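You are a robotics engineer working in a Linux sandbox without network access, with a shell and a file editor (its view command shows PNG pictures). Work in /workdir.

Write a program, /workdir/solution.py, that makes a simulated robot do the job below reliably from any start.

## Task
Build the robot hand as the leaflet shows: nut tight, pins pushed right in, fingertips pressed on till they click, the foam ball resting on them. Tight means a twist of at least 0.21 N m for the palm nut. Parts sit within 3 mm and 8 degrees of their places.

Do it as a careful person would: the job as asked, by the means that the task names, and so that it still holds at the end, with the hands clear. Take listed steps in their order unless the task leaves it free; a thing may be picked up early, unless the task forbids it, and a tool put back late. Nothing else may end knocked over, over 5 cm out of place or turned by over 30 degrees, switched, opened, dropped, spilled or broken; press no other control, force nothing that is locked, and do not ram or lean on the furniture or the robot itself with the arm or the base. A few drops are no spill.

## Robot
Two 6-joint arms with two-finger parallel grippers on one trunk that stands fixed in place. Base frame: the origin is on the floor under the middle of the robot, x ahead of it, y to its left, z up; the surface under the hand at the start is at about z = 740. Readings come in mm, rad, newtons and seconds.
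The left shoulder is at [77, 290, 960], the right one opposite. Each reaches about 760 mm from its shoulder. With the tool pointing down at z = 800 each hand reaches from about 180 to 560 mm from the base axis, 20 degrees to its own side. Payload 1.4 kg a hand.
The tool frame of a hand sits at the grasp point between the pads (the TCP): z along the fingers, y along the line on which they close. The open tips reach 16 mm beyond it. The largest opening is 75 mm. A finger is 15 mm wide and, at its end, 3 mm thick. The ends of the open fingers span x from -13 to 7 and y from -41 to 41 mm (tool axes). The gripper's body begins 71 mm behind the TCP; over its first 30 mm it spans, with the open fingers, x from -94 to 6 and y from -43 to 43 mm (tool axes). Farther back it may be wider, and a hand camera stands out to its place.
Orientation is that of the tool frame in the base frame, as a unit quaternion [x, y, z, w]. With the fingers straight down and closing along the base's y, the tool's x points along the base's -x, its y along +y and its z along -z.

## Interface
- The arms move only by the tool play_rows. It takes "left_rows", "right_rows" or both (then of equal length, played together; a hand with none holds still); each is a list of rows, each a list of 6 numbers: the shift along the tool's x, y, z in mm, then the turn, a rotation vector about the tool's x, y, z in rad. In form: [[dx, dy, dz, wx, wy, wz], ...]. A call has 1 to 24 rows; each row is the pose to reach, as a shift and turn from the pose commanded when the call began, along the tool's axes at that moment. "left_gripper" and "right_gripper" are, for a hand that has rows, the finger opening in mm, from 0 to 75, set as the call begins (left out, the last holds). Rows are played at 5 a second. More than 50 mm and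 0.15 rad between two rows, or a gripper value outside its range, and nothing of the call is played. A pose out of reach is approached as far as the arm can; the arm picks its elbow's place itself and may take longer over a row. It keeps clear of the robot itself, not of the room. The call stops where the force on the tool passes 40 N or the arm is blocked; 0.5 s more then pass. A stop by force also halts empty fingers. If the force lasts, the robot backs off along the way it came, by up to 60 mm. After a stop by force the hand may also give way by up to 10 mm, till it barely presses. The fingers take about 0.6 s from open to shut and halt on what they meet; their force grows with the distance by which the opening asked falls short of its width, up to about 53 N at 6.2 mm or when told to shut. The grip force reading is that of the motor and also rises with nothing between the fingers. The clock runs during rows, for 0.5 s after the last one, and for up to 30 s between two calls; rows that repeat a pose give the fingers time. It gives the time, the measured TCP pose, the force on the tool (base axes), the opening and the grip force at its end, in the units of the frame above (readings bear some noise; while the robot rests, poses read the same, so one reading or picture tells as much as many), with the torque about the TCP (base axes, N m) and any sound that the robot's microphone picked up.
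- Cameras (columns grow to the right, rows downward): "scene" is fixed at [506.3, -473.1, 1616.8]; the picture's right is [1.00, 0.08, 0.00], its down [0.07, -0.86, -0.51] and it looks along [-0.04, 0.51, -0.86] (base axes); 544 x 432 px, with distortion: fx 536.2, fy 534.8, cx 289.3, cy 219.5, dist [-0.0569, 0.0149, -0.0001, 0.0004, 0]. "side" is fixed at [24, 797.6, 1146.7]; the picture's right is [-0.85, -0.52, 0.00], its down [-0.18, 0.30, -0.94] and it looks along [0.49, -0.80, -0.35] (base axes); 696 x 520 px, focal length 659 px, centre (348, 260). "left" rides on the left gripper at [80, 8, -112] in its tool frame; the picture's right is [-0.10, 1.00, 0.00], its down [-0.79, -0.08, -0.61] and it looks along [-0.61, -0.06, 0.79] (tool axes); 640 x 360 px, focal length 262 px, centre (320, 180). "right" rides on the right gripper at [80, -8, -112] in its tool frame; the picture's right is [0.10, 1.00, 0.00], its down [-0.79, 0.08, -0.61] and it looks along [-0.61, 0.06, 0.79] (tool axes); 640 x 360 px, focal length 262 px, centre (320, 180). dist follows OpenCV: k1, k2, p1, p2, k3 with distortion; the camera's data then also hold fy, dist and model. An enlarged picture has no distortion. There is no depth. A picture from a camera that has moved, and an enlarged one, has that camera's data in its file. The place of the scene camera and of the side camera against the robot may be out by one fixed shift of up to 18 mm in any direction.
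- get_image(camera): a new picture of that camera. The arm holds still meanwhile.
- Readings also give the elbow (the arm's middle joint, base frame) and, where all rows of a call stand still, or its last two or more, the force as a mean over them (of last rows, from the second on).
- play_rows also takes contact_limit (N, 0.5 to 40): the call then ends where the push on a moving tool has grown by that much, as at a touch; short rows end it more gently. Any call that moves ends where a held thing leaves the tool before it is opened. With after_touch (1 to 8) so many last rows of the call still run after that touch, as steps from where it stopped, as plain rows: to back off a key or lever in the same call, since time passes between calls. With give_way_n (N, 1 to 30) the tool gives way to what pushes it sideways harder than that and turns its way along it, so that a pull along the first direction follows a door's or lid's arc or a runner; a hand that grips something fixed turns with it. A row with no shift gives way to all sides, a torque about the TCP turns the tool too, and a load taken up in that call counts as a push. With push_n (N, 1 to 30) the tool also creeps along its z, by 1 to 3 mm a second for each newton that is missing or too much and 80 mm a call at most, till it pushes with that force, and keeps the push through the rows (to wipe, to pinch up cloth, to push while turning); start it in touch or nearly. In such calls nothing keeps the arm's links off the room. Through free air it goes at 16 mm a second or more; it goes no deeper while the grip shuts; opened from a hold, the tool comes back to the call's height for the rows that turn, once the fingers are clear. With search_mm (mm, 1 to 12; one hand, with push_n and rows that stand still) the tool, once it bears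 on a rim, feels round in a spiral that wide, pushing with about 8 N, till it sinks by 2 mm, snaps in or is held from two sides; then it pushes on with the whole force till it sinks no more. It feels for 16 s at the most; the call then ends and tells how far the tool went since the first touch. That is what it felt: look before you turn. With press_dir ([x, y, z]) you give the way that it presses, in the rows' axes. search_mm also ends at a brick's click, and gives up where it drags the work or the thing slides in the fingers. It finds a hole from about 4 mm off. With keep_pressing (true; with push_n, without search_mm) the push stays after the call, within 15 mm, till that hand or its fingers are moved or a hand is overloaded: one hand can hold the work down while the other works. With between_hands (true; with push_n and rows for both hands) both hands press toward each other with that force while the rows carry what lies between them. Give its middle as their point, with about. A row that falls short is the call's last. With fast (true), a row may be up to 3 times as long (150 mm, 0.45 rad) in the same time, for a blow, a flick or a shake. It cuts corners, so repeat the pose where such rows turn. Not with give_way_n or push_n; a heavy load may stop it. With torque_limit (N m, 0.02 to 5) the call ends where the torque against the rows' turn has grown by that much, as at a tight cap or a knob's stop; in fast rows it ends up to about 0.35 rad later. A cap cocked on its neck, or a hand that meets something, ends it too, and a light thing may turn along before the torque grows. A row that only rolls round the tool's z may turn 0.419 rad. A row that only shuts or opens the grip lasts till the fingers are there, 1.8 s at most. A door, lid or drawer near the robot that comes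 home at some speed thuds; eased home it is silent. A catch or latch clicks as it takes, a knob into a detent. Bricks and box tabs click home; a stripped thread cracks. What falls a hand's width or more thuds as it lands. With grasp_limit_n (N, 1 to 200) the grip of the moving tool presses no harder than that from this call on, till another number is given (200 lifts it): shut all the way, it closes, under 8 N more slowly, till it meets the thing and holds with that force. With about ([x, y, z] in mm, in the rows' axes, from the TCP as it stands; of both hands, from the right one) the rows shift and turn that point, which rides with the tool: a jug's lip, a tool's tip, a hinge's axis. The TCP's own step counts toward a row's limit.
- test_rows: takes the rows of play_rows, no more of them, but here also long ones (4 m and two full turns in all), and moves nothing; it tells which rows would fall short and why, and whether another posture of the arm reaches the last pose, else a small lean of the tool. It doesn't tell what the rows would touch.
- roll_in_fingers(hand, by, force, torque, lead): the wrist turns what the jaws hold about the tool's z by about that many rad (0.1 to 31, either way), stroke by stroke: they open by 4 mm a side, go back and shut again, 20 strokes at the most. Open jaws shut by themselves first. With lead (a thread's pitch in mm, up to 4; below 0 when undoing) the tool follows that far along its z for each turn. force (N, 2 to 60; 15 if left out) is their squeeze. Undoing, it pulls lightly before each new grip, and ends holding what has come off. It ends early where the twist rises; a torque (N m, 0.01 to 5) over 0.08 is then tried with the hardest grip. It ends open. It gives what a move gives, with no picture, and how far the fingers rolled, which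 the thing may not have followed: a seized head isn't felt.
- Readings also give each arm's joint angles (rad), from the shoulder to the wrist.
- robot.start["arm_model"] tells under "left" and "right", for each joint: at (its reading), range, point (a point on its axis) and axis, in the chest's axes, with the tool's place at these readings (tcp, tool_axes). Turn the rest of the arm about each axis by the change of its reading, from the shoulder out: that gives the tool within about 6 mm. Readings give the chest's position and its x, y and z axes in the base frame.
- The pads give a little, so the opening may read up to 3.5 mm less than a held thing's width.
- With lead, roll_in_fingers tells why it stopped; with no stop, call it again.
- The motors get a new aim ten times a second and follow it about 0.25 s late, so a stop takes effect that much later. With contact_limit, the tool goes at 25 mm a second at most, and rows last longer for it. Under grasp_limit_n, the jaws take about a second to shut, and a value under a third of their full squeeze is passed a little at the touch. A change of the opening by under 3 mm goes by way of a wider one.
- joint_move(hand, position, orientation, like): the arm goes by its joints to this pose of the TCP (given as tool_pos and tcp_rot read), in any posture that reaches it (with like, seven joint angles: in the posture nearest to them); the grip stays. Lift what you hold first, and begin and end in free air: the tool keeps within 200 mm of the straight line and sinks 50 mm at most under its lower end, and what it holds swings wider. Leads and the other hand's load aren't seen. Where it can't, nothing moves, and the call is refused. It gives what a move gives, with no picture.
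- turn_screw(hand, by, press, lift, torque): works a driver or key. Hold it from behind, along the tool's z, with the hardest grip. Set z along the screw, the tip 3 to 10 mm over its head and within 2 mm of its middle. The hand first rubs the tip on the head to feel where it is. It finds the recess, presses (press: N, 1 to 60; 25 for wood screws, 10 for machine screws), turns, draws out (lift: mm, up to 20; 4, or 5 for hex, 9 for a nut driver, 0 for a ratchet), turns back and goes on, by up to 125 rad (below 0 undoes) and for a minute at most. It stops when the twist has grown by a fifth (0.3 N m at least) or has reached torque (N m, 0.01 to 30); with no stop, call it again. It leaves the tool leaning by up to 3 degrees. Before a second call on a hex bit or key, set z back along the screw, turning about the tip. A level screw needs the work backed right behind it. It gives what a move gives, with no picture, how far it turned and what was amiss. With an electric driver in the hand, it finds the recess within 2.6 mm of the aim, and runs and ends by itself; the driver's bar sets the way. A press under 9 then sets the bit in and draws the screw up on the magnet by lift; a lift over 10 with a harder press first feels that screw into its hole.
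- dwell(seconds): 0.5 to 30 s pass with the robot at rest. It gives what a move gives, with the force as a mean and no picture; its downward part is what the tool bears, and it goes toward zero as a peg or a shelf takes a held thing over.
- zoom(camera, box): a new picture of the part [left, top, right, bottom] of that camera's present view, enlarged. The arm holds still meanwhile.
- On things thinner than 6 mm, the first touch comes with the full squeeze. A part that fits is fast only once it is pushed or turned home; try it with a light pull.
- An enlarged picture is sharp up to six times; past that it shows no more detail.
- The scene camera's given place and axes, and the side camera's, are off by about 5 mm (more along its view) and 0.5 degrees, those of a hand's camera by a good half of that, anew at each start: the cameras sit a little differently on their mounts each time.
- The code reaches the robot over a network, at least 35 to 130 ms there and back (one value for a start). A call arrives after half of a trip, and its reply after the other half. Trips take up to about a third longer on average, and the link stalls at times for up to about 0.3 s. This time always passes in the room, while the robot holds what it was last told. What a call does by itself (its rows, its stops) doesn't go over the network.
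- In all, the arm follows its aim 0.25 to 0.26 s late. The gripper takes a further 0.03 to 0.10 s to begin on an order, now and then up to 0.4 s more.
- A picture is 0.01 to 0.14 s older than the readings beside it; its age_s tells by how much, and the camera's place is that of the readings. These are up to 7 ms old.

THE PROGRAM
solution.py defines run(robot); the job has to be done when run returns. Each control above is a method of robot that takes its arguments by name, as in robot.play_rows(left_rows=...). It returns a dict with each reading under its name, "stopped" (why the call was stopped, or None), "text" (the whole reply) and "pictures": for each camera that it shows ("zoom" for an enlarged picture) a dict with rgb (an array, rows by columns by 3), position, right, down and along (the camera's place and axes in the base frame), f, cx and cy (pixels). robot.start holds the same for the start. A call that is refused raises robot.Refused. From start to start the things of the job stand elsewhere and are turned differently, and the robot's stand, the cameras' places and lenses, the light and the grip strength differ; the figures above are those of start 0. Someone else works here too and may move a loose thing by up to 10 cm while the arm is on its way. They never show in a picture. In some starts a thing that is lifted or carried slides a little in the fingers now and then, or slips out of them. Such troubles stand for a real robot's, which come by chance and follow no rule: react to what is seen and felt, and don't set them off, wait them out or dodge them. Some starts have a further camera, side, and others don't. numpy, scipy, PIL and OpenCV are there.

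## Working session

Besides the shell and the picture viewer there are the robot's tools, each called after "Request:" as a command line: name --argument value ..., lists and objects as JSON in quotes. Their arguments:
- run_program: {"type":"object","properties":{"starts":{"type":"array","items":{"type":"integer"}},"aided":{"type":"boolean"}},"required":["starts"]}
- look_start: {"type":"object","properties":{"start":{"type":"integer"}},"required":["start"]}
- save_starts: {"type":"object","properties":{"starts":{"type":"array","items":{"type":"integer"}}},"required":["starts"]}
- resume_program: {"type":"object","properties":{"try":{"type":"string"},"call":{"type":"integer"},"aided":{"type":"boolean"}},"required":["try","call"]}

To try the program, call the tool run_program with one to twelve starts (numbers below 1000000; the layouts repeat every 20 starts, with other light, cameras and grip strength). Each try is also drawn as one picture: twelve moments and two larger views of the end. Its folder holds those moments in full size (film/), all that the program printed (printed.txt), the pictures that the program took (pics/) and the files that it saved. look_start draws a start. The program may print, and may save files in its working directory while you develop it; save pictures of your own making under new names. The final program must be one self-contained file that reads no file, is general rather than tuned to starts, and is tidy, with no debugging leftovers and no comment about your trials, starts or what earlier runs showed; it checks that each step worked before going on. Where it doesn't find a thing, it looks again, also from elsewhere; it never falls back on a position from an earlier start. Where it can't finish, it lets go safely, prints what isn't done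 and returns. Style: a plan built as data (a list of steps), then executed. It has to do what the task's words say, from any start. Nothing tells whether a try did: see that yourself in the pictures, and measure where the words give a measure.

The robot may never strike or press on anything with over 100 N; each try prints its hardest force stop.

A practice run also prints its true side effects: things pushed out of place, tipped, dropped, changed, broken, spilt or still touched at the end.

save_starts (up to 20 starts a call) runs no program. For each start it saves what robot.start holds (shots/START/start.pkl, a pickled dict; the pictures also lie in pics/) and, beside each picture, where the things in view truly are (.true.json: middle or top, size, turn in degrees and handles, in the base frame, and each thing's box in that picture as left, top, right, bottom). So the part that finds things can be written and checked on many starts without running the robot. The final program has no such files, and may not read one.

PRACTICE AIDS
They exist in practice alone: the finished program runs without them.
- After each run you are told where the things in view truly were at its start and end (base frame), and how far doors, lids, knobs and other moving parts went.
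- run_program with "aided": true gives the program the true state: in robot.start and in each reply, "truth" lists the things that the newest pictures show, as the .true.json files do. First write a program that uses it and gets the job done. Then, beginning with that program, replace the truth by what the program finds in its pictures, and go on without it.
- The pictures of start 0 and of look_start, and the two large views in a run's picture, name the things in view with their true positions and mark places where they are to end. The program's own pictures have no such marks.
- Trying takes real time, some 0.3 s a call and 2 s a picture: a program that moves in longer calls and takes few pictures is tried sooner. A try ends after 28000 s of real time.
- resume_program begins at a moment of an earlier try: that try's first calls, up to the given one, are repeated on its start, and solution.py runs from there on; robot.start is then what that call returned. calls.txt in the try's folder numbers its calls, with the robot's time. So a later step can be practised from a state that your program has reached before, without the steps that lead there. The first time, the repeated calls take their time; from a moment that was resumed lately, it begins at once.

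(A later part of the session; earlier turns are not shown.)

Request:
run_program --starts '[81,101,73,77,79,60,64,68,69,72]'

```text
start 81: the program ran to its end; ended at 456 s after 283 calls; force stops 0; side effects: none; picture: runs/030_start81/film.png
truly, at the start (base frame, mm): wrist base middle [464.0, 92.0, 787.0], turned 76.0 degrees; palm plate middle [667.0, 316.0, 755.0], turned 132.0 degrees; finger motor middle [597.0, -92.0, 764.0], turned -58.0 degrees; robot finger middle [521.0, -202.0, 795.0], turned -32.0 degrees; knuckle pin middle [395.0, -14.0, 748.0], turned -158.0 degrees; finger motor middle [585.0, -6.0, 764.0], turned 117.0 degrees; robot finger middle [489.0, -253.0, 795.0], turned -32.0 degrees; knuckle pin middle [346.0, -34.0, 748.0], turned -135.0 degrees; finger motor middle [797.0, 188.0, 764.0], turned -94.0 degrees; robot finger middle [457.0, -304.0, 795.0], turned -32.0 degrees; knuckle pin middle [359.0, -106.0, 748.0], turned -120.0 degrees; small foam ball middle [370.0, -342.0, 765.0], turned -50.0 degrees; fingertip middle [661.0, -91.0, 750.0], turned 11.0 degrees; fingertip middle [534.0, -58.0, 750.0], turned -104.0 degrees; fingertip middle [422.0, -183.0, 750.0], turned -85.0 degrees; palm nut middle [597.0, 188.0, 747.0], turned 158.0 degrees
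truly, at the end (base frame, mm): wrist base middle [464.0, 92.0, 787.0], turned 76.0 degrees; palm plate middle [667.0, 316.0, 755.0], turned 132.0 degrees; finger motor middle [597.0, -92.0, 764.0], turned -58.0 degrees; robot finger middle [521.0, -202.0, 795.0], turned -32.0 degrees; knuckle pin middle [218.0, -76.0, 748.0], turned 180.0 degrees; finger motor middle [585.0, -6.0, 764.0], turned 117.0 degrees; robot finger middle [489.0, -253.0, 795.0], turned -32.0 degrees; knuckle pin middle [490.0, 195.0, 748.0], turned -91.0 degrees; finger motor middle [735.0, 163.0, 753.0], turned 70.0 degrees; robot finger middle [457.0, -304.0, 795.0], turned -32.0 degrees; knuckle pin middle [320.0, -266.0, 748.0], turned -90.0 degrees; small foam ball middle [370.0, -342.0, 765.0], turned -50.0 degrees; fingertip middle [661.0, -91.0, 750.0], turned 11.0 degrees; fingertip middle [534.0, -58.0, 750.0], turned -104.0 degrees; fingertip middle [422.0, -183.0, 750.0], turned -85.0 degrees; palm nut middle [597.0, 188.0, 747.0], turned 158.0 degrees
stand the wrist base within reach: the motor had to be dragged within reach
stand the wrist base within reach: the motor had to be dragged within reach
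stand the wrist base within reach: the motor had to be dragged within reach
stand the wrist base within reach: the motor had to be dragged within reach
stand the wrist base within reach: the motor had to be dragged within reach
stand the wrist base within reach: the motor had to be dragged within reach
stand the wrist base within reach: the motor had to be dragged within reach
FAILED at stand the wrist base within reach

start 101: the program ran to its end; ended at 452 s after 277 calls; force stops 0; side effects: none; picture: runs/030_start101/film.png
truly, at the start (base frame, mm): wrist base middle [464.0, 92.0, 787.0], turned 76.0 degrees; palm plate middle [667.0, 316.0, 755.0], turned 132.0 degrees; finger motor middle [597.0, -92.0, 764.0], turned -58.0 degrees; robot finger middle [521.0, -202.0, 795.0], turned -32.0 degrees; knuckle pin middle [395.0, -14.0, 748.0], turned -158.0 degrees; finger motor middle [585.0, -6.0, 764.0], turned 117.0 degrees; robot finger middle [489.0, -253.0, 795.0], turned -32.0 degrees; knuckle pin middle [346.0, -34.0, 748.0], turned -135.0 degrees; finger motor middle [797.0, 188.0, 764.0], turned -94.0 degrees; robot finger middle [457.0, -304.0, 795.0], turned -32.0 degrees; knuckle pin middle [359.0, -106.0, 748.0], turned -120.0 degrees; small foam ball middle [370.0, -342.0, 765.0], turned -50.0 degrees; fingertip middle [661.0, -91.0, 750.0], turned 11.0 degrees; fingertip middle [534.0, -58.0, 750.0], turned -104.0 degrees; fingertip middle [422.0, -183.0, 750.0], turned -85.0 degrees; palm nut middle [597.0, 188.0, 747.0], turned 158.0 degrees
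truly, at the end (base frame, mm): wrist base middle [464.0, 92.0, 787.0], turned 76.0 degrees; palm plate middle [667.0, 316.0, 755.0], turned 132.0 degrees; finger motor middle [597.0, -92.0, 764.0], turned -58.0 degrees; robot finger middle [521.0, -202.0, 795.0], turned -32.0 degrees; knuckle pin middle [241.0, -122.0, 748.0], turned 180.0 degrees; finger motor middle [585.0, -6.0, 764.0], turned 117.0 degrees; robot finger middle [489.0, -253.0, 795.0], turned -32.0 degrees; knuckle pin middle [510.0, 189.0, 748.0], turned -91.0 degrees; finger motor middle [769.0, 177.0, 753.0], turned -55.0 degrees; robot finger middle [457.0, -304.0, 795.0], turned -32.0 degrees; knuckle pin middle [319.0, -272.0, 748.0], turned -90.0 degrees; small foam ball middle [370.0, -342.0, 765.0], turned -50.0 degrees; fingertip middle [661.0, -91.0, 750.0], turned 11.0 degrees; fingertip middle [534.0, -58.0, 750.0], turned -104.0 degrees; fingertip middle [422.0, -183.0, 750.0], turned -85.0 degrees; palm nut middle [596.0, 189.0, 747.0], turned 158.0 degrees
stand the wrist base within reach: the motor had to be dragged within reach
stand the wrist base within reach: the motor had to be dragged within reach
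stand the wrist base within reach: the motor had to be dragged within reach
stand the wrist base within reach: the motor had to be dragged within reach
stand the wrist base within reach: the motor had to be dragged within reach
stand the wrist base within reach: the motor had to be dragged within reach
stand the wrist base within reach: the motor had to be dragged within reach
FAILED at stand the wrist base within reach

start 73: the program ran to its end; ended at 1583 s after 1065 calls; force stops 0; side effects: none; picture: runs/030_start73/film.png
truly, at the start (base frame, mm): wrist base middle [502.0, 104.0, 787.0], turned 2.0 degrees; palm plate middle [273.0, 260.0, 755.0], turned 15.0 degrees; finger motor middle [437.0, 227.0, 764.0], turned 17.0 degrees; robot finger middle [482.0, -40.0, 795.0], turned 31.0 degrees; knuckle pin middle [343.0, 145.0, 748.0], turned -118.0 degrees; finger motor middle [370.0, 520.0, 764.0], turned -54.0 degrees; robot finger middle [513.0, -91.0, 795.0], turned 31.0 degrees; knuckle pin middle [254.0, 12.0, 748.0], turned -120.0 degrees; finger motor middle [434.0, 334.0, 764.0], turned -161.0 degrees; robot finger middle [544.0, -143.0, 795.0], turned 31.0 degrees; knuckle pin middle [240.0, -96.0, 748.0], turned -82.0 degrees; small foam ball middle [432.0, -243.0, 765.0], turned -133.0 degrees; fingertip middle [406.0, 120.0, 750.0], turned 85.0 degrees; fingertip middle [405.0, 42.0, 750.0], turned 68.0 degrees; fingertip middle [401.0, -108.0, 750.0], turned -89.0 degrees; palm nut middle [537.0, 575.0, 747.0], turned 170.0 degrees
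truly, at the end (base frame, mm): wrist base middle [360.0, 29.0, 787.0], turned -9.0 degrees; palm plate middle [368.0, 22.0, 827.0], turned -129.0 degrees; finger motor middle [338.0, 21.0, 794.0], turned -109.0 degrees; robot finger middle [320.0, 14.0, 867.0], turned -159.0 degrees; knuckle pin middle [307.0, 19.0, 833.0], turned -158.0 degrees; finger motor middle [378.0, 15.0, 794.0], turned -130.0 degrees; robot finger middle [393.0, 2.0, 867.0], turned -39.0 degrees; knuckle pin middle [378.0, 80.0, 832.0], turned 80.0 degrees; finger motor middle [364.0, 52.0, 794.0], turned -102.0 degrees; robot finger middle [366.0, 71.0, 867.0], turned 80.0 degrees; knuckle pin middle [394.0, -12.0, 832.0], turned -41.0 degrees; small foam ball middle [360.0, 29.0, 946.0], turned -85.0 degrees; fingertip middle [374.0, 18.0, 916.0], turned 158.0 degrees; fingertip middle [344.0, 23.0, 915.0], turned -2.0 degrees; fingertip middle [362.0, 46.0, 915.0], turned -63.0 degrees; palm nut middle [360.0, 29.0, 827.0], turned 61.0 degrees
put the third finger on the palm plate: the finger is not where it was
built

start 77: the program ran to its end; ended at 830 s after 522 calls; force stops 0; side effects: none; picture: runs/030_start77/film.png
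truly, at the start (base frame, mm): wrist base middle [516.0, -12.0, 787.0], turned 176.0 degrees; palm plate middle [336.0, 208.0, 755.0], turned -105.0 degrees; finger motor middle [549.0, 288.0, 764.0], turned 38.0 degrees; robot finger middle [545.0, -149.0, 795.0], turned -10.0 degrees; knuckle pin middle [350.0, -18.0, 748.0], turned -89.0 degrees; finger motor middle [538.0, 214.0, 764.0], turned -2.0 degrees; robot finger middle [535.0, -209.0, 795.0], turned -10.0 degrees; knuckle pin middle [379.0, -157.0, 748.0], turned -59.0 degrees; finger motor middle [636.0, 194.0, 764.0], turned 14.0 degrees; robot finger middle [525.0, -268.0, 795.0], turned -10.0 degrees; knuckle pin middle [284.0, -122.0, 748.0], turned -104.0 degrees; small foam ball middle [296.0, -384.0, 765.0], turned 116.0 degrees; fingertip middle [419.0, -92.0, 750.0], turned 175.0 degrees; fingertip middle [450.0, -162.0, 750.0], turned -67.0 degrees; fingertip middle [364.0, -240.0, 750.0], turned -97.0 degrees; palm nut middle [620.0, 93.0, 747.0], turned 25.0 degrees
truly, at the end (base frame, mm): wrist base middle [343.0, -8.0, 787.0], turned -165.0 degrees; palm plate middle [346.0, -19.0, 827.0], turned -164.0 degrees; finger motor middle [321.0, -2.0, 794.0], turned -27.0 degrees; robot finger middle [373.0, 22.0, 867.0], turned 46.0 degrees; knuckle pin middle [450.0, 102.0, 748.0], turned -120.0 degrees; finger motor middle [359.0, 8.0, 794.0], turned 143.0 degrees; robot finger middle [355.0, -51.0, 867.0], turned -75.0 degrees; knuckle pin middle [379.0, -157.0, 748.0], turned -59.0 degrees; finger motor middle [349.0, -30.0, 794.0], turned -56.0 degrees; robot finger middle [301.0, 2.0, 867.0], turned 166.0 degrees; knuckle pin middle [284.0, -122.0, 748.0], turned -104.0 degrees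; small foam ball middle [296.0, -384.0, 765.0], turned 116.0 degrees; fingertip middle [419.0, -92.0, 750.0], turned 175.0 degrees; fingertip middle [450.0, -162.0, 750.0], turned -67.0 degrees; fingertip middle [364.0, -240.0, 750.0], turned -97.0 degrees; palm nut middle [343.0, -8.0, 827.0], turned -15.0 degrees
put the first pin on the palm plate: no clear way for the right arm
put the first pin on the palm plate: no clear way for the right arm
put the first pin on the palm plate: no clear way for the right arm
put the first pin on the palm plate: no clear way for the right arm
put the first pin on the palm plate: no clear way for the right arm
put the first pin on the palm plate: no clear way for the right arm
put the first pin on the palm plate: no clear way for the right arm
FAILED at put the first pin on the palm plate

start 79: the program ran to its end; ended at 1432 s after 976 calls; force stops 0; side effects: none; picture: runs/030_start79/film.png
truly, at the start (base frame, mm): wrist base middle [371.0, 275.0, 787.0], turned 157.0 degrees; palm plate middle [283.0, 476.0, 755.0], turned -168.0 degrees; finger motor middle [270.0, 142.0, 764.0], turned 171.0 degrees; robot finger middle [479.0, -10.0, 795.0], turned 1.0 degrees; knuckle pin middle [358.0, 108.0, 748.0], turned -86.0 degrees; finger motor middle [549.0, 167.0, 764.0], turned 86.0 degrees; robot finger middle [480.0, -70.0, 795.0], turned 1.0 degrees; knuckle pin middle [211.0, 40.0, 748.0], turned -88.0 degrees; finger motor middle [547.0, 227.0, 764.0], turned 171.0 degrees; robot finger middle [482.0, -129.0, 795.0], turned 1.0 degrees; knuckle pin middle [275.0, 22.0, 748.0], turned -108.0 degrees; small foam ball middle [374.0, -200.0, 765.0], turned -37.0 degrees; fingertip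 middle [448.0, 136.0, 750.0], turned 133.0 degrees; fingertip middle [439.0, 96.0, 750.0], turned -98.0 degrees; fingertip middle [345.0, 6.0, 750.0], turned 122.0 degrees; palm nut middle [449.0, 558.0, 747.0], turned -122.0 degrees
truly, at the end (base frame, mm): wrist base middle [358.0, 120.0, 787.0], turned 86.0 degrees; palm plate middle [348.0, 120.0, 827.0], turned 85.0 degrees; finger motor middle [369.0, 99.0, 794.0], turned 132.0 degrees; robot finger middle [377.0, 81.0, 867.0], turned -65.0 degrees; knuckle pin middle [306.0, 133.0, 832.0], turned 176.0 degrees; finger motor middle [335.0, 121.0, 794.0], turned 92.0 degrees; robot finger middle [382.0, 154.0, 867.0], turned 55.0 degrees; knuckle pin middle [396.0, 157.0, 833.0], turned 55.0 degrees; finger motor middle [371.0, 138.0, 794.0], turned 116.0 degrees; robot finger middle [316.0, 122.0, 867.0], turned 175.0 degrees; knuckle pin middle [372.0, 66.0, 832.0], turned -64.0 degrees; small foam ball middle [358.0, 118.0, 946.0], turned -9.0 degrees; fingertip middle [368.0, 133.0, 915.0], turned -28.0 degrees; fingertip middle [341.0, 120.0, 915.0], turned -118.0 degrees; fingertip middle [366.0, 103.0, 915.0], turned 26.0 degrees; palm nut middle [358.0, 120.0, 827.0], turned 158.0 degrees
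take the arms' bearings: the left hand does not see the wrist base
built

start 60: the program ran to its end; ended at 1463 s after 943 calls; force stops 0; side effects: none; picture: runs/030_start60/film.png
truly, at the start (base frame, mm): wrist base middle [560.0, 70.0, 787.0], turned -113.0 degrees; palm plate middle [326.0, 248.0, 755.0], turned 83.0 degrees; finger motor middle [504.0, 244.0, 764.0], turned 129.0 degrees; robot finger middle [526.0, -141.0, 795.0], turned 10.0 degrees; knuckle pin middle [338.0, 3.0, 748.0], turned -55.0 degrees; finger motor middle [309.0, 103.0, 764.0], turned -2.0 degrees; robot finger middle [536.0, -200.0, 795.0], turned 10.0 degrees; knuckle pin middle [290.0, -61.0, 748.0], turned -111.0 degrees; finger motor middle [538.0, 376.0, 764.0], turned -88.0 degrees; robot finger middle [546.0, -259.0, 795.0], turned 10.0 degrees; knuckle pin middle [314.0, -139.0, 748.0], turned -114.0 degrees; small foam ball middle [291.0, -276.0, 765.0], turned -91.0 degrees; fingertip middle [536.0, -41.0, 750.0], turned 130.0 degrees; fingertip middle [442.0, -119.0, 750.0], turned 89.0 degrees; fingertip middle [328.0, -187.0, 750.0], turned -76.0 degrees; palm nut middle [418.0, 434.0, 747.0], turned 75.0 degrees
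truly, at the end (base frame, mm): wrist base middle [369.0, 40.0, 787.0], turned -115.0 degrees; palm plate middle [368.0, 51.0, 827.0], turned 4.0 degrees; finger motor middle [390.0, 30.0, 794.0], turned 103.0 degrees; robot finger middle [366.0, 83.0, 867.0], turned 94.0 degrees; knuckle pin middle [375.0, 93.0, 832.0], turned 93.0 degrees; finger motor middle [351.0, 27.0, 794.0], turned -87.0 degrees; robot finger middle [407.0, 22.0, 867.0], turned -26.0 degrees; knuckle pin middle [412.0, 9.0, 833.0], turned -26.0 degrees; finger motor middle [367.0, 63.0, 794.0], turned -175.0 degrees; robot finger middle [334.0, 16.0, 867.0], turned -146.0 degrees; knuckle pin middle [319.0, 18.0, 832.0], turned -144.0 degrees; small foam ball middle [369.0, 40.0, 946.0], turned -59.0 degrees; fingertip middle [367.0, 58.0, 916.0], turned -176.0 degrees; fingertip middle [354.0, 31.0, 915.0], turned 131.0 degrees; fingertip middle [384.0, 33.0, 915.0], turned -52.0 degrees; palm nut middle [369.0, 40.0, 827.0], turned -26.0 degrees
put the first pin on the palm plate: the right arm fell short
put the second pin on the palm plate: no clear way for the right arm
put the second pin on the palm plate: no clear way for the right arm
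put the second pin on the palm plate: no clear way for the right arm
put the second pin on the palm plate: no clear way for the right arm
built

start 64: the program ran to its end; ended at 1513 s after 972 calls; force stops 0; side effects: none; picture: runs/030_start64/film.png
truly, at the start (base frame, mm): wrist base middle [353.0, 124.0, 787.0], turned 102.0 degrees; palm plate middle [491.0, 371.0, 755.0], turned 117.0 degrees; finger motor middle [416.0, 241.0, 764.0], turned 164.0 degrees; robot finger middle [562.0, -21.0, 795.0], turned 11.0 degrees; knuckle pin middle [320.0, 9.0, 748.0], turned -76.0 degrees; finger motor middle [296.0, 371.0, 764.0], turned -60.0 degrees; robot finger middle [573.0, -80.0, 795.0], turned 11.0 degrees; knuckle pin middle [379.0, -36.0, 748.0], turned -89.0 degrees; finger motor middle [612.0, 396.0, 764.0], turned -89.0 degrees; robot finger middle [584.0, -138.0, 795.0], turned 11.0 degrees; knuckle pin middle [345.0, -98.0, 748.0], turned -94.0 degrees; small foam ball middle [479.0, -163.0, 765.0], turned 101.0 degrees; fingertip middle [475.0, 87.0, 750.0], turned 110.0 degrees; fingertip middle [456.0, -17.0, 750.0], turned -66.0 degrees; fingertip middle [492.0, -77.0, 750.0], turned 79.0 degrees; palm nut middle [507.0, 184.0, 747.0], turned 173.0 degrees
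truly, at the end (base frame, mm): wrist base middle [360.0, 46.0, 787.0], turned 110.0 degrees; palm plate middle [350.0, 42.0, 827.0], turned 110.0 degrees; finger motor middle [338.0, 38.0, 794.0], turned 43.0 degrees; robot finger middle [367.0, 87.0, 867.0], turned 80.0 degrees; knuckle pin middle [308.0, 36.0, 832.0], turned -159.0 degrees; finger motor middle [377.0, 31.0, 794.0], turned -118.0 degrees; robot finger middle [393.0, 19.0, 867.0], turned -40.0 degrees; knuckle pin middle [378.0, 96.0, 833.0], turned 80.0 degrees; finger motor middle [363.0, 68.0, 794.0], turned 165.0 degrees; robot finger middle [320.0, 30.0, 867.0], turned -160.0 degrees; knuckle pin middle [395.0, 4.0, 832.0], turned -38.0 degrees; small foam ball middle [361.0, 45.0, 946.0], turned 141.0 degrees; fingertip middle [363.0, 62.0, 915.0], turned 135.0 degrees; fingertip middle [344.0, 39.0, 916.0], turned -137.0 degrees; fingertip middle [374.0, 34.0, 915.0], turned 99.0 degrees; palm nut middle [360.0, 46.0, 827.0], turned 107.0 degrees
put the first pin on the palm plate: the right arm fell short
built

start 68: the program ran to its end; ended at 1365 s after 931 calls; force stops 0; side effects: none; picture: runs/030_start68/film.png
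truly, at the start (base frame, mm): wrist base middle [455.0, 145.0, 787.0], turned -134.0 degrees; palm plate middle [274.0, 253.0, 755.0], turned -12.0 degrees; finger motor middle [407.0, 305.0, 764.0], turned 66.0 degrees; robot finger middle [503.0, -11.0, 795.0], turned -8.0 degrees; knuckle pin middle [222.0, 106.0, 748.0], turned -121.0 degrees; finger motor middle [391.0, 439.0, 764.0], turned 56.0 degrees; robot finger middle [495.0, -70.0, 795.0], turned -8.0 degrees; knuckle pin middle [355.0, 15.0, 748.0], turned -94.0 degrees; finger motor middle [240.0, 414.0, 764.0], turned 46.0 degrees; robot finger middle [487.0, -130.0, 795.0], turned -8.0 degrees; knuckle pin middle [302.0, -107.0, 748.0], turned -66.0 degrees; small foam ball middle [341.0, -203.0, 766.0], turned -93.0 degrees; fingertip middle [308.0, 79.0, 750.0], turned -171.0 degrees; fingertip middle [301.0, 27.0, 750.0], turned -105.0 degrees; fingertip middle [404.0, -141.0, 750.0], turned 10.0 degrees; palm nut middle [300.0, 366.0, 747.0], turned 29.0 degrees
truly, at the end (base frame, mm): wrist base middle [385.0, 109.0, 787.0], turned -97.0 degrees; palm plate middle [381.0, 119.0, 827.0], turned 22.0 degrees; finger motor middle [376.0, 130.0, 794.0], turned -1.0 degrees; robot finger middle [427.0, 104.0, 867.0], turned -7.0 degrees; knuckle pin middle [345.0, 73.0, 832.0], turned -128.0 degrees; finger motor middle [408.0, 106.0, 794.0], turned 14.0 degrees; robot finger middle [359.0, 76.0, 867.0], turned -128.0 degrees; knuckle pin middle [436.0, 93.0, 833.0], turned -10.0 degrees; finger motor middle [371.0, 91.0, 794.0], turned -129.0 degrees; robot finger middle [369.0, 149.0, 867.0], turned 112.0 degrees; knuckle pin middle [374.0, 162.0, 832.0], turned 111.0 degrees; small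 foam ball middle [385.0, 110.0, 946.0], turned -54.0 degrees; fingertip middle [378.0, 126.0, 916.0], turned -129.0 degrees; fingertip middle [374.0, 96.0, 915.0], turned -152.0 degrees; fingertip middle [403.0, 107.0, 916.0], turned 39.0 degrees; palm nut middle [385.0, 109.0, 827.0], turned -28.0 degrees
built

start 69: the program ran to its end; ended at 1421 s after 907 calls; force stops 0; side effects: none; picture: runs/030_start69/film.png
truly, at the start (base frame, mm): wrist base middle [339.0, 145.0, 787.0], turned 147.0 degrees; palm plate middle [386.0, 508.0, 755.0], turned 149.0 degrees; finger motor middle [486.0, 97.0, 764.0], turned 39.0 degrees; robot finger middle [569.0, 37.0, 795.0], turned -1.0 degrees; knuckle pin middle [373.0, 28.0, 748.0], turned -101.0 degrees; finger motor middle [597.0, 144.0, 764.0], turned -131.0 degrees; robot finger middle [568.0, -23.0, 795.0], turned -1.0 degrees; knuckle pin middle [326.0, -21.0, 748.0], turned -121.0 degrees; finger motor middle [496.0, 297.0, 764.0], turned -61.0 degrees; robot finger middle [567.0, -83.0, 795.0], turned -1.0 degrees; knuckle pin middle [374.0, -108.0, 748.0], turned -101.0 degrees; small foam ball middle [422.0, -287.0, 765.0], turned -38.0 degrees; fingertip middle [508.0, 144.0, 750.0], turned -98.0 degrees; fingertip middle [441.0, -12.0, 750.0], turned -75.0 degrees; fingertip middle [489.0, -45.0, 750.0], turned -164.0 degrees; palm nut middle [521.0, 195.0, 747.0], turned 28.0 degrees
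truly, at the end (base frame, mm): wrist base middle [398.0, 154.0, 787.0], turned -154.0 degrees; palm plate middle [387.0, 155.0, 827.0], turned 86.0 degrees; finger motor middle [410.0, 174.0, 794.0], turned 72.0 degrees; robot finger middle [415.0, 115.0, 867.0], turned -64.0 degrees; knuckle pin middle [411.0, 103.0, 832.0], turned -66.0 degrees; finger motor middle [374.0, 156.0, 794.0], turned -103.0 degrees; robot finger middle [421.0, 189.0, 867.0], turned 56.0 degrees; knuckle pin middle [435.0, 192.0, 833.0], turned 57.0 degrees; finger motor middle [408.0, 133.0, 794.0], turned -101.0 degrees; robot finger middle [355.0, 157.0, 867.0], turned 176.0 degrees; knuckle pin middle [345.0, 168.0, 832.0], turned 178.0 degrees; small foam ball middle [397.0, 154.0, 945.0], turned -30.0 degrees; fingertip middle [380.0, 155.0, 915.0], turned -161.0 degrees; fingertip middle [407.0, 168.0, 915.0], turned -72.0 degrees; fingertip middle [404.0, 138.0, 915.0], turned 166.0 degrees; palm nut middle [398.0, 154.0, 827.0], turned -60.0 degrees
built

start 72: the program ran to its end; ended at 1641 s after 1048 calls; force stops 0; side effects: none; picture: runs/030_start72/film.png
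truly, at the start (base frame, mm): wrist base middle [493.0, 264.0, 787.0], turned -113.0 degrees; palm plate middle [296.0, 351.0, 755.0], turned 173.0 degrees; finger motor middle [260.0, 206.0, 764.0], turned -29.0 degrees; robot finger middle [524.0, -31.0, 795.0], turned 9.0 degrees; knuckle pin middle [234.0, 57.0, 748.0], turned -127.0 degrees; finger motor middle [476.0, 457.0, 764.0], turned 106.0 degrees; robot finger middle [534.0, -90.0, 795.0], turned 9.0 degrees; knuckle pin middle [417.0, -27.0, 748.0], turned -96.0 degrees; finger motor middle [327.0, 517.0, 764.0], turned -19.0 degrees; robot finger middle [544.0, -149.0, 795.0], turned 9.0 degrees; knuckle pin middle [254.0, -33.0, 748.0], turned -60.0 degrees; small foam ball middle [492.0, -254.0, 765.0], turned 153.0 degrees; fingertip middle [345.0, 25.0, 750.0], turned 47.0 degrees; fingertip middle [435.0, 66.0, 750.0], turned -4.0 degrees; fingertip middle [409.0, -112.0, 750.0], turned 174.0 degrees; palm nut middle [412.0, 586.0, 747.0], turned -15.0 degrees
truly, at the end (base frame, mm): wrist base middle [385.0, 61.0, 787.0], turned -108.0 degrees; palm plate middle [377.0, 54.0, 827.0], turned 131.0 degrees; finger motor middle [380.0, 84.0, 794.0], turned 0.0 degrees; robot finger middle [353.0, 33.0, 867.0], turned -139.0 degrees; knuckle pin middle [384.0, 115.0, 833.0], turned 103.0 degrees; finger motor middle [406.0, 54.0, 794.0], turned 48.0 degrees; robot finger middle [425.0, 48.0, 867.0], turned -19.0 degrees; knuckle pin middle [338.0, 33.0, 832.0], turned -139.0 degrees; finger motor middle [367.0, 46.0, 794.0], turned -176.0 degrees; robot finger middle [376.0, 103.0, 867.0], turned 101.0 degrees; knuckle pin middle [432.0, 35.0, 832.0], turned -20.0 degrees; small foam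 ball middle [385.0, 61.0, 946.0], turned -165.0 degrees; fingertip middle [381.0, 78.0, 915.0], turned 110.0 degrees; fingertip middle [372.0, 49.0, 915.0], turned -80.0 degrees; fingertip middle [402.0, 56.0, 916.0], turned -177.0 degrees; palm nut middle [385.0, 61.0, 827.0], turned -127.0 degrees
stand the wrist base within reach: the left arm stopped in row 19 (left hand): the arm was blocked; the commanded pose is now the measured one
stand the wrist base within reach: the left arm stopped in row 19 (left hand): the arm was blocked; the commanded pose is now the measured one
stand the wrist base within reach: the left arm stopped in row 17 (left hand): the arm was blocked; the commanded pose is now the measured one
stand the wrist base within reach: the wrist base is not where it was
built
```

```bash
cd /workdir; grep -n "def draw_in" -A22 v/src_028/i_work.py; grep -n "def unblock" -A18 v/src_028/i_work.py; grep -n "POKES" -B1 -A3 src/c_parts.py; grep -v "^ *fit\|look" runs/030_start81/dev.txt | cut -c1-170 | tail -50
```

```text
225:    def draw_in(self, part):
226-        """Drags a part that lies beyond any grasp nearer, under the tip of the shut jaws."""
227-        arm = min(self.arms, key=lambda a: np.linalg.norm(part.centre[:2] - a.chain.foot))
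228-        height = np.percentile(carry(part.T, part.kind.skin)[:, 2], 93)
229-        top = standing(*part.centre[:2], heading(part.centre[:2] - arm.chain.foot), height) @ shift(9, 0, 4)
230-        tool = top @ turn(-EZ * 14 * DEG) @ turn(-EY * 68 * DEG) @ DOWN @ QUARTER @ shift(z=-JAW_TIP)
231-        self.reach_for(part, Hold(arm, Grasp(inv(part.T) @ tool, 0, 0), part.T, 0, 40, 0))
232-        arm.glide(arm.goal, rows=4, load=wrench(-EZ * 2))
233-        arm.glide(shift(*-70 * top[:3, 0]) @ arm.goal, 3)
234-        arm.retreat = shift(z=40) @ arm.goal
235-        raise Astray(f"the {part.kind.name} had to be drawn within reach", part)
236-
237-    def stops(self, part, rest, cloud):
238-        """Poses in which a part could be put down, most of them nearby, each with its like poses."""
239-        kind, places = part.kind, self.bench.free_places(part.kind.radius + 22, cloud)
240-        places = places[np.argsort(np.linalg.norm(places - part.centre[:2], axis=1))]
241-        places = np.vstack([places[:40], places[40:800:9]])
242-        if not len(places):
243-            raise Setback(f"no room to put the {kind.name} down")
244-        return np.array([T @ kind.turns for place in places for T in kind.resting(rest, place, 30 * DEG)])
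245-
246-    def reach_for(self, part, hold):
247-        """Brings the open jaws round a part, measuring it on the way down."""
212:    def unblock(self, part):
213-        """Gives the holds on a part, after putting aside a neighbour that leaves no room for any."""
214-        source = self.source(part)
215-        if np.isinf(source.efforts).all() and part.rest is not UPRIGHT:
216-            self.draw_in(part)
217-        if source.choice() is None:
218-            for other in (p for p in self.bench.parts if p is not part and not p.built and p.kind is not FINGER):
219-                hold = Site(source.ways, source.poses, source.out, self.bench.cloud(part, other)).choice()
220-                if hold and self.source(other).choice():
221-                    self.put_aside(other, reserved=[balls(carry(hold.T @ hold.grasp.tool, gripper(hold.opening).skin(12)), 2)])
222-                    return self.source(part)
223-        return source
224-
225-    def draw_in(self, part):
226-        """Drags a part that lies beyond any grasp nearer, under the tip of the shut jaws."""
227-        arm = min(self.arms, key=lambda a: np.linalg.norm(part.centre[:2] - a.chain.foot))
228-        height = np.percentile(carry(part.T, part.kind.skin)[:, 2], 93)
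229-        top = standing(*part.centre[:2], heading(part.centre[:2] - arm.chain.foot), height) @ shift(9, 0, 4)
230-        tool = top @ turn(-EZ * 14 * DEG) @ turn(-EY * 68 * DEG) @ DOWN @ QUARTER @ shift(z=-JAW_TIP)
213-CLAMPS, CLAMPED = either_way(inv(FLAT) @ shift(6, 0, -5) @ QUARTER, 55), 46.1
214:POKES = [Grasp(standing(0, 0, yaw * DEG, 4) @ turn(-EY * lean * DEG) @ DOWN @ turn(EZ * roll * DEG) @ shift(z=-JAW_TIP), 0, lean / 70, True)
215-         for yaw, lean, roll in product(range(0, 360, 12), (10, 40, 68), (0, 90, -90))]
216-HOLDER = Shape().solid(corners((-13, 13), (-13, 13), (-1, 21)))
=== saved after take the arms' bearings t=104 cpu=23 67
=== saved after count the parts t=104 cpu=23 67
!!! setback the motor had to be dragged within reach drag < unblock < fetch < put_aside < set_base < work
  pick pin l lean 0 open 38 cost 0.01 w=17.1 at [398.   -7.7]
  put_down l lean -0 open 38 cost 0.19 at [224. -69.] yaw -90
  pick pin r lean 1 open 38 cost 0.03 w=17.0 at [ 360.1 -101.6]
  put_down r lean -0 open 38 cost 0.17 at [ 323.1 -264. ] yaw 0
  pick pin l lean 0 open 38 cost 0.00 w=17.1 at [346.9 -29.4]
  put_down l lean -0 open 38 cost 0.27 at [491.1 198. ] yaw 0
!!! setback the motor had to be dragged within reach drag < unblock < fetch < put_aside < set_base < work
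!!! setback the motor had to be dragged within reach drag < unblock < fetch < put_aside < set_base < work
!!! setback the motor had to be dragged within reach drag < unblock < fetch < put_aside < set_base < work
!!! setback the motor had to be dragged within reach drag < unblock < fetch < put_aside < set_base < work
!!! setback the motor had to be dragged within reach drag < unblock < fetch < put_aside < set_base < work
!!! setback the motor had to be dragged within reach drag < unblock < fetch < put_aside < set_base < work
```

```bash
cd /workdir; cat src/e_arm.py; sed -n 1,216p src/c_parts.py | grep -n "" | sed -n 95,216p | cut -d: -f2-
```

```text
# ---------------------------------------------------------------- one arm and its camera

NO_LOAD = np.zeros(6)


class Setback(Exception):
    """Something went wrong that a fresh attempt may put right."""


class Astray(Setback):
    """A part is not where it should be."""

    def __init__(self, text, part):
        super().__init__(text)
        self.part = part


def wrench(force=(0, 0, 0), torque=(0, 0, 0)):
    return np.r_[force, torque].astype(float)


def zoom_box(picture, T, centre, radius):
    """The part of a camera's picture that shows a ball of this radius."""
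    height, width = picture["rgb"].shape[:2]
    x, y, depth = carry(inv(T), centre)
    scale = picture["f"] / max(depth, 30)
    half = np.array([width / height, 1]) * np.clip(radius * scale, height / 12, height / 2)
    middle = np.clip([picture["cx"] + x * scale, picture["cy"] + y * scale], half, (width, height) - half)
    return [int(round(value)) for value in (*(middle - half), *(middle + half))]


class Arm:
    """Moves in true poses. The errors are the joints' zeros, their sag, and the shift and tilt of the foot."""
    SPRINGS = np.array([80, 80, 80, 10, 10, 10.0])
    USUAL = np.r_[np.zeros(6), 0, 0.015, 0.01, 0.07, 0.05, 0, np.zeros(6)]
    SCATTER = np.r_[np.full(6, 0.06), 0, 0.02, 0.02, 0.04, 0.04, 0, 10, 10, 5, 0.012, 0.012, 0]

    def __init__(self, robot, side):
        self.robot, self.side, self.lens = robot, side, robot.start["pictures"][side]
        self.chain = Chain(robot.start["arm_model"][side], np.array(robot.start["chest position"]))
        self.errors, self.sightings, self.earlier = self.USUAL, [], []
        self.note(robot.start)
        self.sent, self.goal, self.lead = self.read, self.T, np.zeros(6)
        self.stalk, self.mounts = np.array([80, 7.85 * np.sign(self.chain.foot[1]), -111.6]), []
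        self.camera = pose((inv(self.read) @ camera_pose(self.lens))[:3, :3], self.stalk)
        self.held, self.grip, self.origin, self.load, self.neighbour = None, None, None, NO_LOAD, np.zeros((0, 4))
        self.retreat, self.clear, self.halted, self.swaying, self.heard = None, 75.0, False, False, ""

    def note(self, reply):
        self.reply = reply
        self.read = pose(Rotation.from_quat(reply[f"{self.side}_tcp_rot"]).as_matrix(), reply[f"{self.side}_tool_pos"])
        self.width = reply[f"{self.side}_grip_width"]

    @property
    def q(self):
        q = self.chain.inverse(self.read)
        return np.array(self.reply[f"{self.side}_joint angles"])[Chain.USED] if np.isnan(q).any() else q

    @property
    def T(self):
        return self.true(self.q)

    def _footing(self, errors):
        return shift(*self.chain.points[0]) @ from_row(errors[12:]) @ shift(*-self.chain.points[0])

    def _levers(self, q):
        return -self.chain.jacobian(q, (-44, 0, -110))[2]

    def true(self, q):
        """Where the tool is when the joints read q."""
        return self._footing(self.errors) @ self.chain.forward(q + self.errors[:6] + self.errors[6:12] * self._levers(q))

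    def rough_joints(self, poses):
        return self.chain.inverse(inv(self._footing(self.errors)) @ poses) - self.errors[:6]

    def slack(self, poses):
        return self.chain.slack(self.rough_joints(poses))

    def joints(self, T):
        """What the joints read when the tool is at T."""
        q = self.rough_joints(T)
        if np.isnan(q).any():
            raise Setback(f"out of the {self.side} arm's reach")
        return q - self.errors[6:12] * self._levers(q)

    def learn(self, T):
        """Takes in that the tool truly is at T now. Sightings from an earlier place may lie a little off together."""
        self.sightings.append((self.q, self._levers(self.q), inv(T)))

        def misses(shares):
            errors = self.USUAL + shares[:18] * self.SCATTER
            footing = self._footing(errors)
            places = (self.sightings, footing), (self.earlier, standing(*shares[18:] * (12, 12, 0.02), 0) @ footing)
            rows = [to_row(back @ foot @ self.chain.forward(q + errors[:6] + errors[6:12] * levers))
                    for sightings, foot in places for q, levers, back in sightings]
            return np.r_[np.ravel(rows / np.repeat([0.5, 0.0025], 3)), shares]

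        self.errors = self.USUAL + least_squares(misses, np.zeros(21), method="lm").x[:18] * self.SCATTER
        self.goal = self.true(self.chain.inverse(self.sent) - self.lead)

    def play(self, path, opening=None, **options):
        """Plays a path of joint angles. Any stop but one on torque is a setback."""
        poses, last = [], self.sent
        for q in path:
            T = self.chain.forward(q)
            count = int(max(np.divide(gap(last, T), (48, 0.145)))) + 1
            poses += [blend(last, T, (k + 1) / count) for k in range(count)]
            last = T
        if opening is not None:
            options[f"{self.side}_gripper"] = float(np.clip(opening, 0, 75))
        for chunk in np.array_split(poses or [self.sent], max(1, -(-len(poses) // 24))):
            rows = [to_row(inv(self.sent) @ T).tolist() for T in chunk]
            self.note(self.robot.play_rows(**{f"{self.side}_rows": rows}, **options))
            self.sent, self.heard = chunk[-1], self.heard + str(self.reply.get("heard", ""))
            if self.reply["stopped"] or "out of reach" in self.reply["text"]:
                self.goal, self.lead, self.load = self.T, np.zeros(6), self.burden()
                self.sent, self.halted = self.chain.forward(self.q + self.strain(self.q, self.load)), True
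                if "torque_limit" not in options:
                    raise Setback(f"the {self.side} arm {self.reply['stopped'] or 'fell short'}")
                return

    def set_jaws(self, opening, squeeze=200.0):
        self.play([], opening, grasp_limit_n=squeeze)

    def burden(self):
        return wrench(EZ * self.held.kind.weight) if self.held else NO_LOAD

    def strain(self, q, load):
        """How far the soft joints have to be led to bear a force and torque at the TCP."""
        return self.chain.jacobian(q).T @ load / self.SPRINGS if load.any() else 0.0

    def follow(self, poses, load=None, **options):
        """Goes through true poses, a row each, while the load that the tool bears changes to load."""
        loads = np.linspace(self.load, self.load if load is None else load, len(poses) + 1)[1:]
        path = [q + self.lead + self.strain(q, part) for q, part in zip(map(self.joints, poses), loads)]
        self.goal, self.load = poses[-1], loads[-1]
        self.play(path, **options)

    def glide(self, T, step=12.0, rows=1, **options):
        """Goes in a straight line, at most step mm a row."""
        count = max(rows, int(max(np.divide(gap(self.goal, T), (step, step / 120)))) + 1)
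        self.follow([blend(self.goal, T, (k + 1) / count) for k in range(count)], **options)

    def settle(self, T, within=1.0, step=12.0):
        """Goes to T and leads the joints against their friction till the readings agree."""
        if T is not self.goal:
            self.glide(T, step)
        for _ in range(3):
            if gap(self.T, T)[0] < within:
                break
            self.lead = np.clip(self.lead + 0.7 * (self.joints(T) - self.q), -0.03, 0.03)
            self.follow([T])

    def back_off(self):
        """Leaves close quarters for the pose of retreat; with no part held, eases off and opens first."""
        if self.retreat is not None:
            if not self.held:
                self.lead = np.zeros(6)
                self.follow([self.T] * 3, NO_LOAD)
                self.set_jaws(self.clear)
            retreat, self.retreat = self.retreat, None
            self.glide(retreat, load=self.burden())

    def sweep(self, path, opening=None):
        """Travels along a path of joint angles."""
        self.lead, self.goal, self.swaying = np.zeros(6), self.true(path[-1]), True
        self.play([q + self.strain(q, self.load) for q in path], opening)
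        if self.halted and not self.held:
            self.halted = False
            if max(np.divide(gap(self.sent, self.read), (6, 0.03))) > 1:
                self.sent = self.read
                self.play(path[-1:])

    def calm(self):
        """Stands still till the soft arm has stopped swaying."""
        for _ in range(3 * self.swaying):
            before, self.swaying = self.read, False
            self.play([])
            if gap(before, self.read)[0] < 2:
                break

    def look(self, centre=None, radius=None):
        """A view from the hand, enlarged round a point if one is given."""
        self.calm()
        if centre is None:
            picture = self.robot.get_image(camera=self.side)["pictures"][self.side]
        else:
            box = zoom_box(self.lens, self.T @ self.camera, centre, radius)
            picture = self.robot.zoom(camera=self.side, box=box)["pictures"]["zoom"]
        self.note(self.reply)
        given = camera_pose(picture)
        self.mounts.append(np.r_[given[:3, 3] - carry(self.read, self.stalk), to_row(inv(self.read) @ given)[3:]])
        offset, twist = np.split(np.median(self.mounts, axis=0), 2)
        self.read = shift(*-offset) @ given @ turn(-twist) @ shift(*-self.stalk)
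        return View(picture, self.T @ self.camera)

    def find_camera(self):
        """Measures how the camera sits on the gripper from the jaws' outlines."""
        fit = Fit(EYE, doubt(EYE, self.camera, 2.5, 0.2))
        for opening in (75, 45, 15):
            self.set_jaws(opening)
            view, shape = self.look(self.T[:3, 3], 32), jaws(self.width)
            view.T = self.camera
            start = fit.T if fit.length else slide(view, shape, [EYE], reach=8)[0]
            fit = refine(view, shape, fit, start=start)
        self.camera = inv(fit.T) @ self.camera
    """The tool's pose in the part's frame, the part's width there, and how little the grasp is liked.

    The jaws come and go square to their closing line, except in a skew grasp, which they leave along their own axis.
    """
    tool: np.ndarray
    width: float
    cost: float
    skew: bool = False


def grasps(place, width, leans=(0, 11, 22, 33, 44, 54, -11, -22, -33, -44), dislike=1.0):
    """Grasps from above a place, leaning about the jaws' line; the jaws' lowest corner is level with it."""
    found = []
    for lean in np.array(leans) * DEG:
        rise = 5.9 * (np.cos(lean) + abs(np.sin(lean)))
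        tool = place @ shift(z=rise) @ turn(-EY * lean) @ DOWN @ shift(z=5.9 - JAW_TIP)
        found.append(Grasp(tool, width, lean ** 2 * (dislike if lean > 0 else 2)))
    return found


def either_way(place, width, **more):
    return grasps(place, width, **more) + grasps(place @ turn(EZ * np.pi), width, **more)


@dataclass(eq=False)
class Rest:
    """A way in which a part can lie on the table, and the grasps that take it from there."""
    T: np.ndarray
    grasps: list


def fallen(T, place, width, **more):
    return Rest(T, either_way(inv(T) @ place, width, **more))


def fallen_finger(side):
    """A finger on its flat side is taken by the middle link."""
    flat = turn(EX * side * 90 * DEG)
    place = shift(5, 0, 37) @ turn(-EY * 65 * DEG) @ inv(flat) @ shift(z=-5)
    options = grasps(place, 13.5, (-52, -44, -33, -22, -11, 11, 33))
    options += grasps(place @ shift(-2) @ turn(EZ * np.pi), 13.5, (-11, 11, 33))
    return Rest(shift(z=7.2) @ flat, [replace(grasp, cost=0, skew=True) for grasp in options])


@dataclass(eq=False)
class Kind:
    """A sort of part.

    colours: the least share of each; gloss: the share that may mirror the table; fold: its symmetry about z.
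    It enters its seat along its own -z and meets it depth mm from home.
    hover: how far over it the open jaws stop to look; waist: the height about which it looks much the same reversed.
    stages: how far from home it is aimed on its way in, and how far from home it may then still be.
    pushes: the forces (N) that it is pushed in with; nudge: how far the aim is moved after a miss.
    sinks: how far from home it may be let go; pace: how far it is carried in a row.
    rests: the usual one comes first, and each is a quarter turn from the one before.
    """
    name: str
    shape: Shape
    colours: dict
    rests: list
    count: int = 1
    fold: int = 24
    hover: float = 60.0
    waist: float = 0.0
    depth: float = 0.0
    stages: tuple = ()
    pushes: tuple = (2.0, 4.0)
    gloss: float = 0.0
    nudge: float = 1.2
    sinks: float = 4.0
    pace: float = 24.0
    squeeze: float = 200.0
    weight: float = 0.0

    def __post_init__(self):
        points = self.shape.points()
        self.middle = (points.min(0) + points.max(0)) / 2 * (1 if self.fold == 1 else EZ)
        self.radius = np.linalg.norm(points - self.middle, axis=1).max()
        self.turns = np.array([turn(EZ * 2 * np.pi * k / self.fold) for k in range(self.fold)])
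        self.skin, self.grasps = self.shape.skin(), self.rests[0].grasps

    def rest(self, T):
        return max(self.rests, key=lambda rest: ((rest.T @ self.turns)[:, 2, :3] @ T[2, :3]).max())

    def resting(self, rest, place, step):
        """The poses that look different, a step of yaw apart, with the middle over a place on the table."""
        period = 2 * np.pi / self.fold if abs(rest.T[2, 2]) > 0.9 else 2 * np.pi
        centred = shift(*-carry(rest.T, self.middle)[:2]) @ rest.T
        return [standing(*place[:2], yaw) @ centred for yaw in np.arange(0, period - 0.01 if period > 1 else 0.01, step)]


BASE = Kind("wrist base", base_shape(), {LIGHT: 0.1, DARK: 0.15},
            [Rest(EYE, [g for k in range(6) for g in grasps(standing(0, 0, k * 20 * DEG, 60), 8, (0, 8, 15, 22, 28, 34))])],
            fold=3, hover=48, gloss=0.1, weight=12.3)
MOTOR = Kind("motor", motor_shape(), {LIGHT: 0.01, DARK: 0, BLUE: 0.04},
             [Rest(EYE, grasps(shift(z=21), 26) + grasps(shift(z=29), 26, (56,), dislike=2)),
              fallen(shift(z=13) @ FLAT, shift(-29, 0, 5.5), 26)],
             count=3, waist=21, depth=17, stages=((12, 13), (0, 3)), gloss=0.25, weight=1)
PLATE = Kind("palm plate", plate_shape(), {LIGHT: 0.4}, [Rest(EYE, either_way(shift(53, 0, 11) @ QUARTER, 28))],
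             fold=3, depth=21, stages=((15, 17), (0, 3)), gloss=0.3, weight=2)
NUT = Kind("palm nut", nut_shape(), {BRASS: 0.6},
           [Rest(EYE, grasps(shift(z=3), 28)), fallen(shift(z=14) @ FLAT, shift(-10.5, 0, 6.5), 28),
            fallen(shift(z=13.7) @ DOWN, shift(z=2), 28)],
           hover=45, waist=8.45, depth=13, stages=((4, 9.5),), sinks=10.5)
FINGER = Kind("finger", finger_shape(), {BLUE: 0.85},
              [Rest(shift(z=8) @ turn(-EY * 2 * DEG), either_way(shift(z=52), 14)), fallen_finger(1), fallen_finger(-1),
               Rest(shift(z=6.5) @ turn(-EY * 67.3 * DEG), either_way(shift(6, 0, 50), 14))],
              count=3, fold=1, hover=65, depth=24, stages=((19, 20), (0, 3)), nudge=2.5, sinks=11)
PIN = Kind("pin", pin_shape(), {RED: 0.4},
           [fallen(shift(z=7.9) @ FLAT, shift(-9, 0, 2.4), 18.1, dislike=4), fallen(shift(z=15.9) @ DOWN, shift(z=2), 18.1)],
           count=3, fold=6, hover=40, depth=27, stages=((23, 23.5), (14, 16), (0, 8)), pushes=(1.2, 2.8), sinks=9)
TIP = Kind("fingertip", Shape().lathe((8, 0), (8, 12.3)).globe(8, 12.3).rings((8, 0)), {ORANGE: 0.6},
           [Rest(EYE, grasps(shift(z=3), 16)), fallen(shift(z=8) @ FLAT, shift(-10.5, 0, 2), 16)],
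           count=3, hover=45, waist=9.5, depth=9, stages=((4, 6),))
BALL = Kind("foam ball", Shape().globe(24.9, 25), {LIGHT: 0.85}, [Rest(EYE, grasps(shift(z=16), 50))],
            depth=9, stages=((0, 5),), pushes=(0.7,), sinks=6, pace=12, squeeze=8)
UPRIGHT = FINGER.rests[0]
KINDS = (BASE, PLATE, FINGER, BALL, MOTOR, NUT, PIN, TIP)
CLAMPS, CLAMPED = either_way(inv(FLAT) @ shift(6, 0, -5) @ QUARTER, 55), 46.1
POKES = [Grasp(standing(0, 0, yaw * DEG, 4) @ turn(-EY * lean * DEG) @ DOWN @ turn(EZ * roll * DEG) @ shift(z=-JAW_TIP), 0, lean / 70, True)
         for yaw, lean, roll in product(range(0, 360, 12), (10, 40, 68), (0, 90, -90))]
HOLDER = Shape().solid(corners((-13, 13), (-13, 13), (-1, 21)))
```

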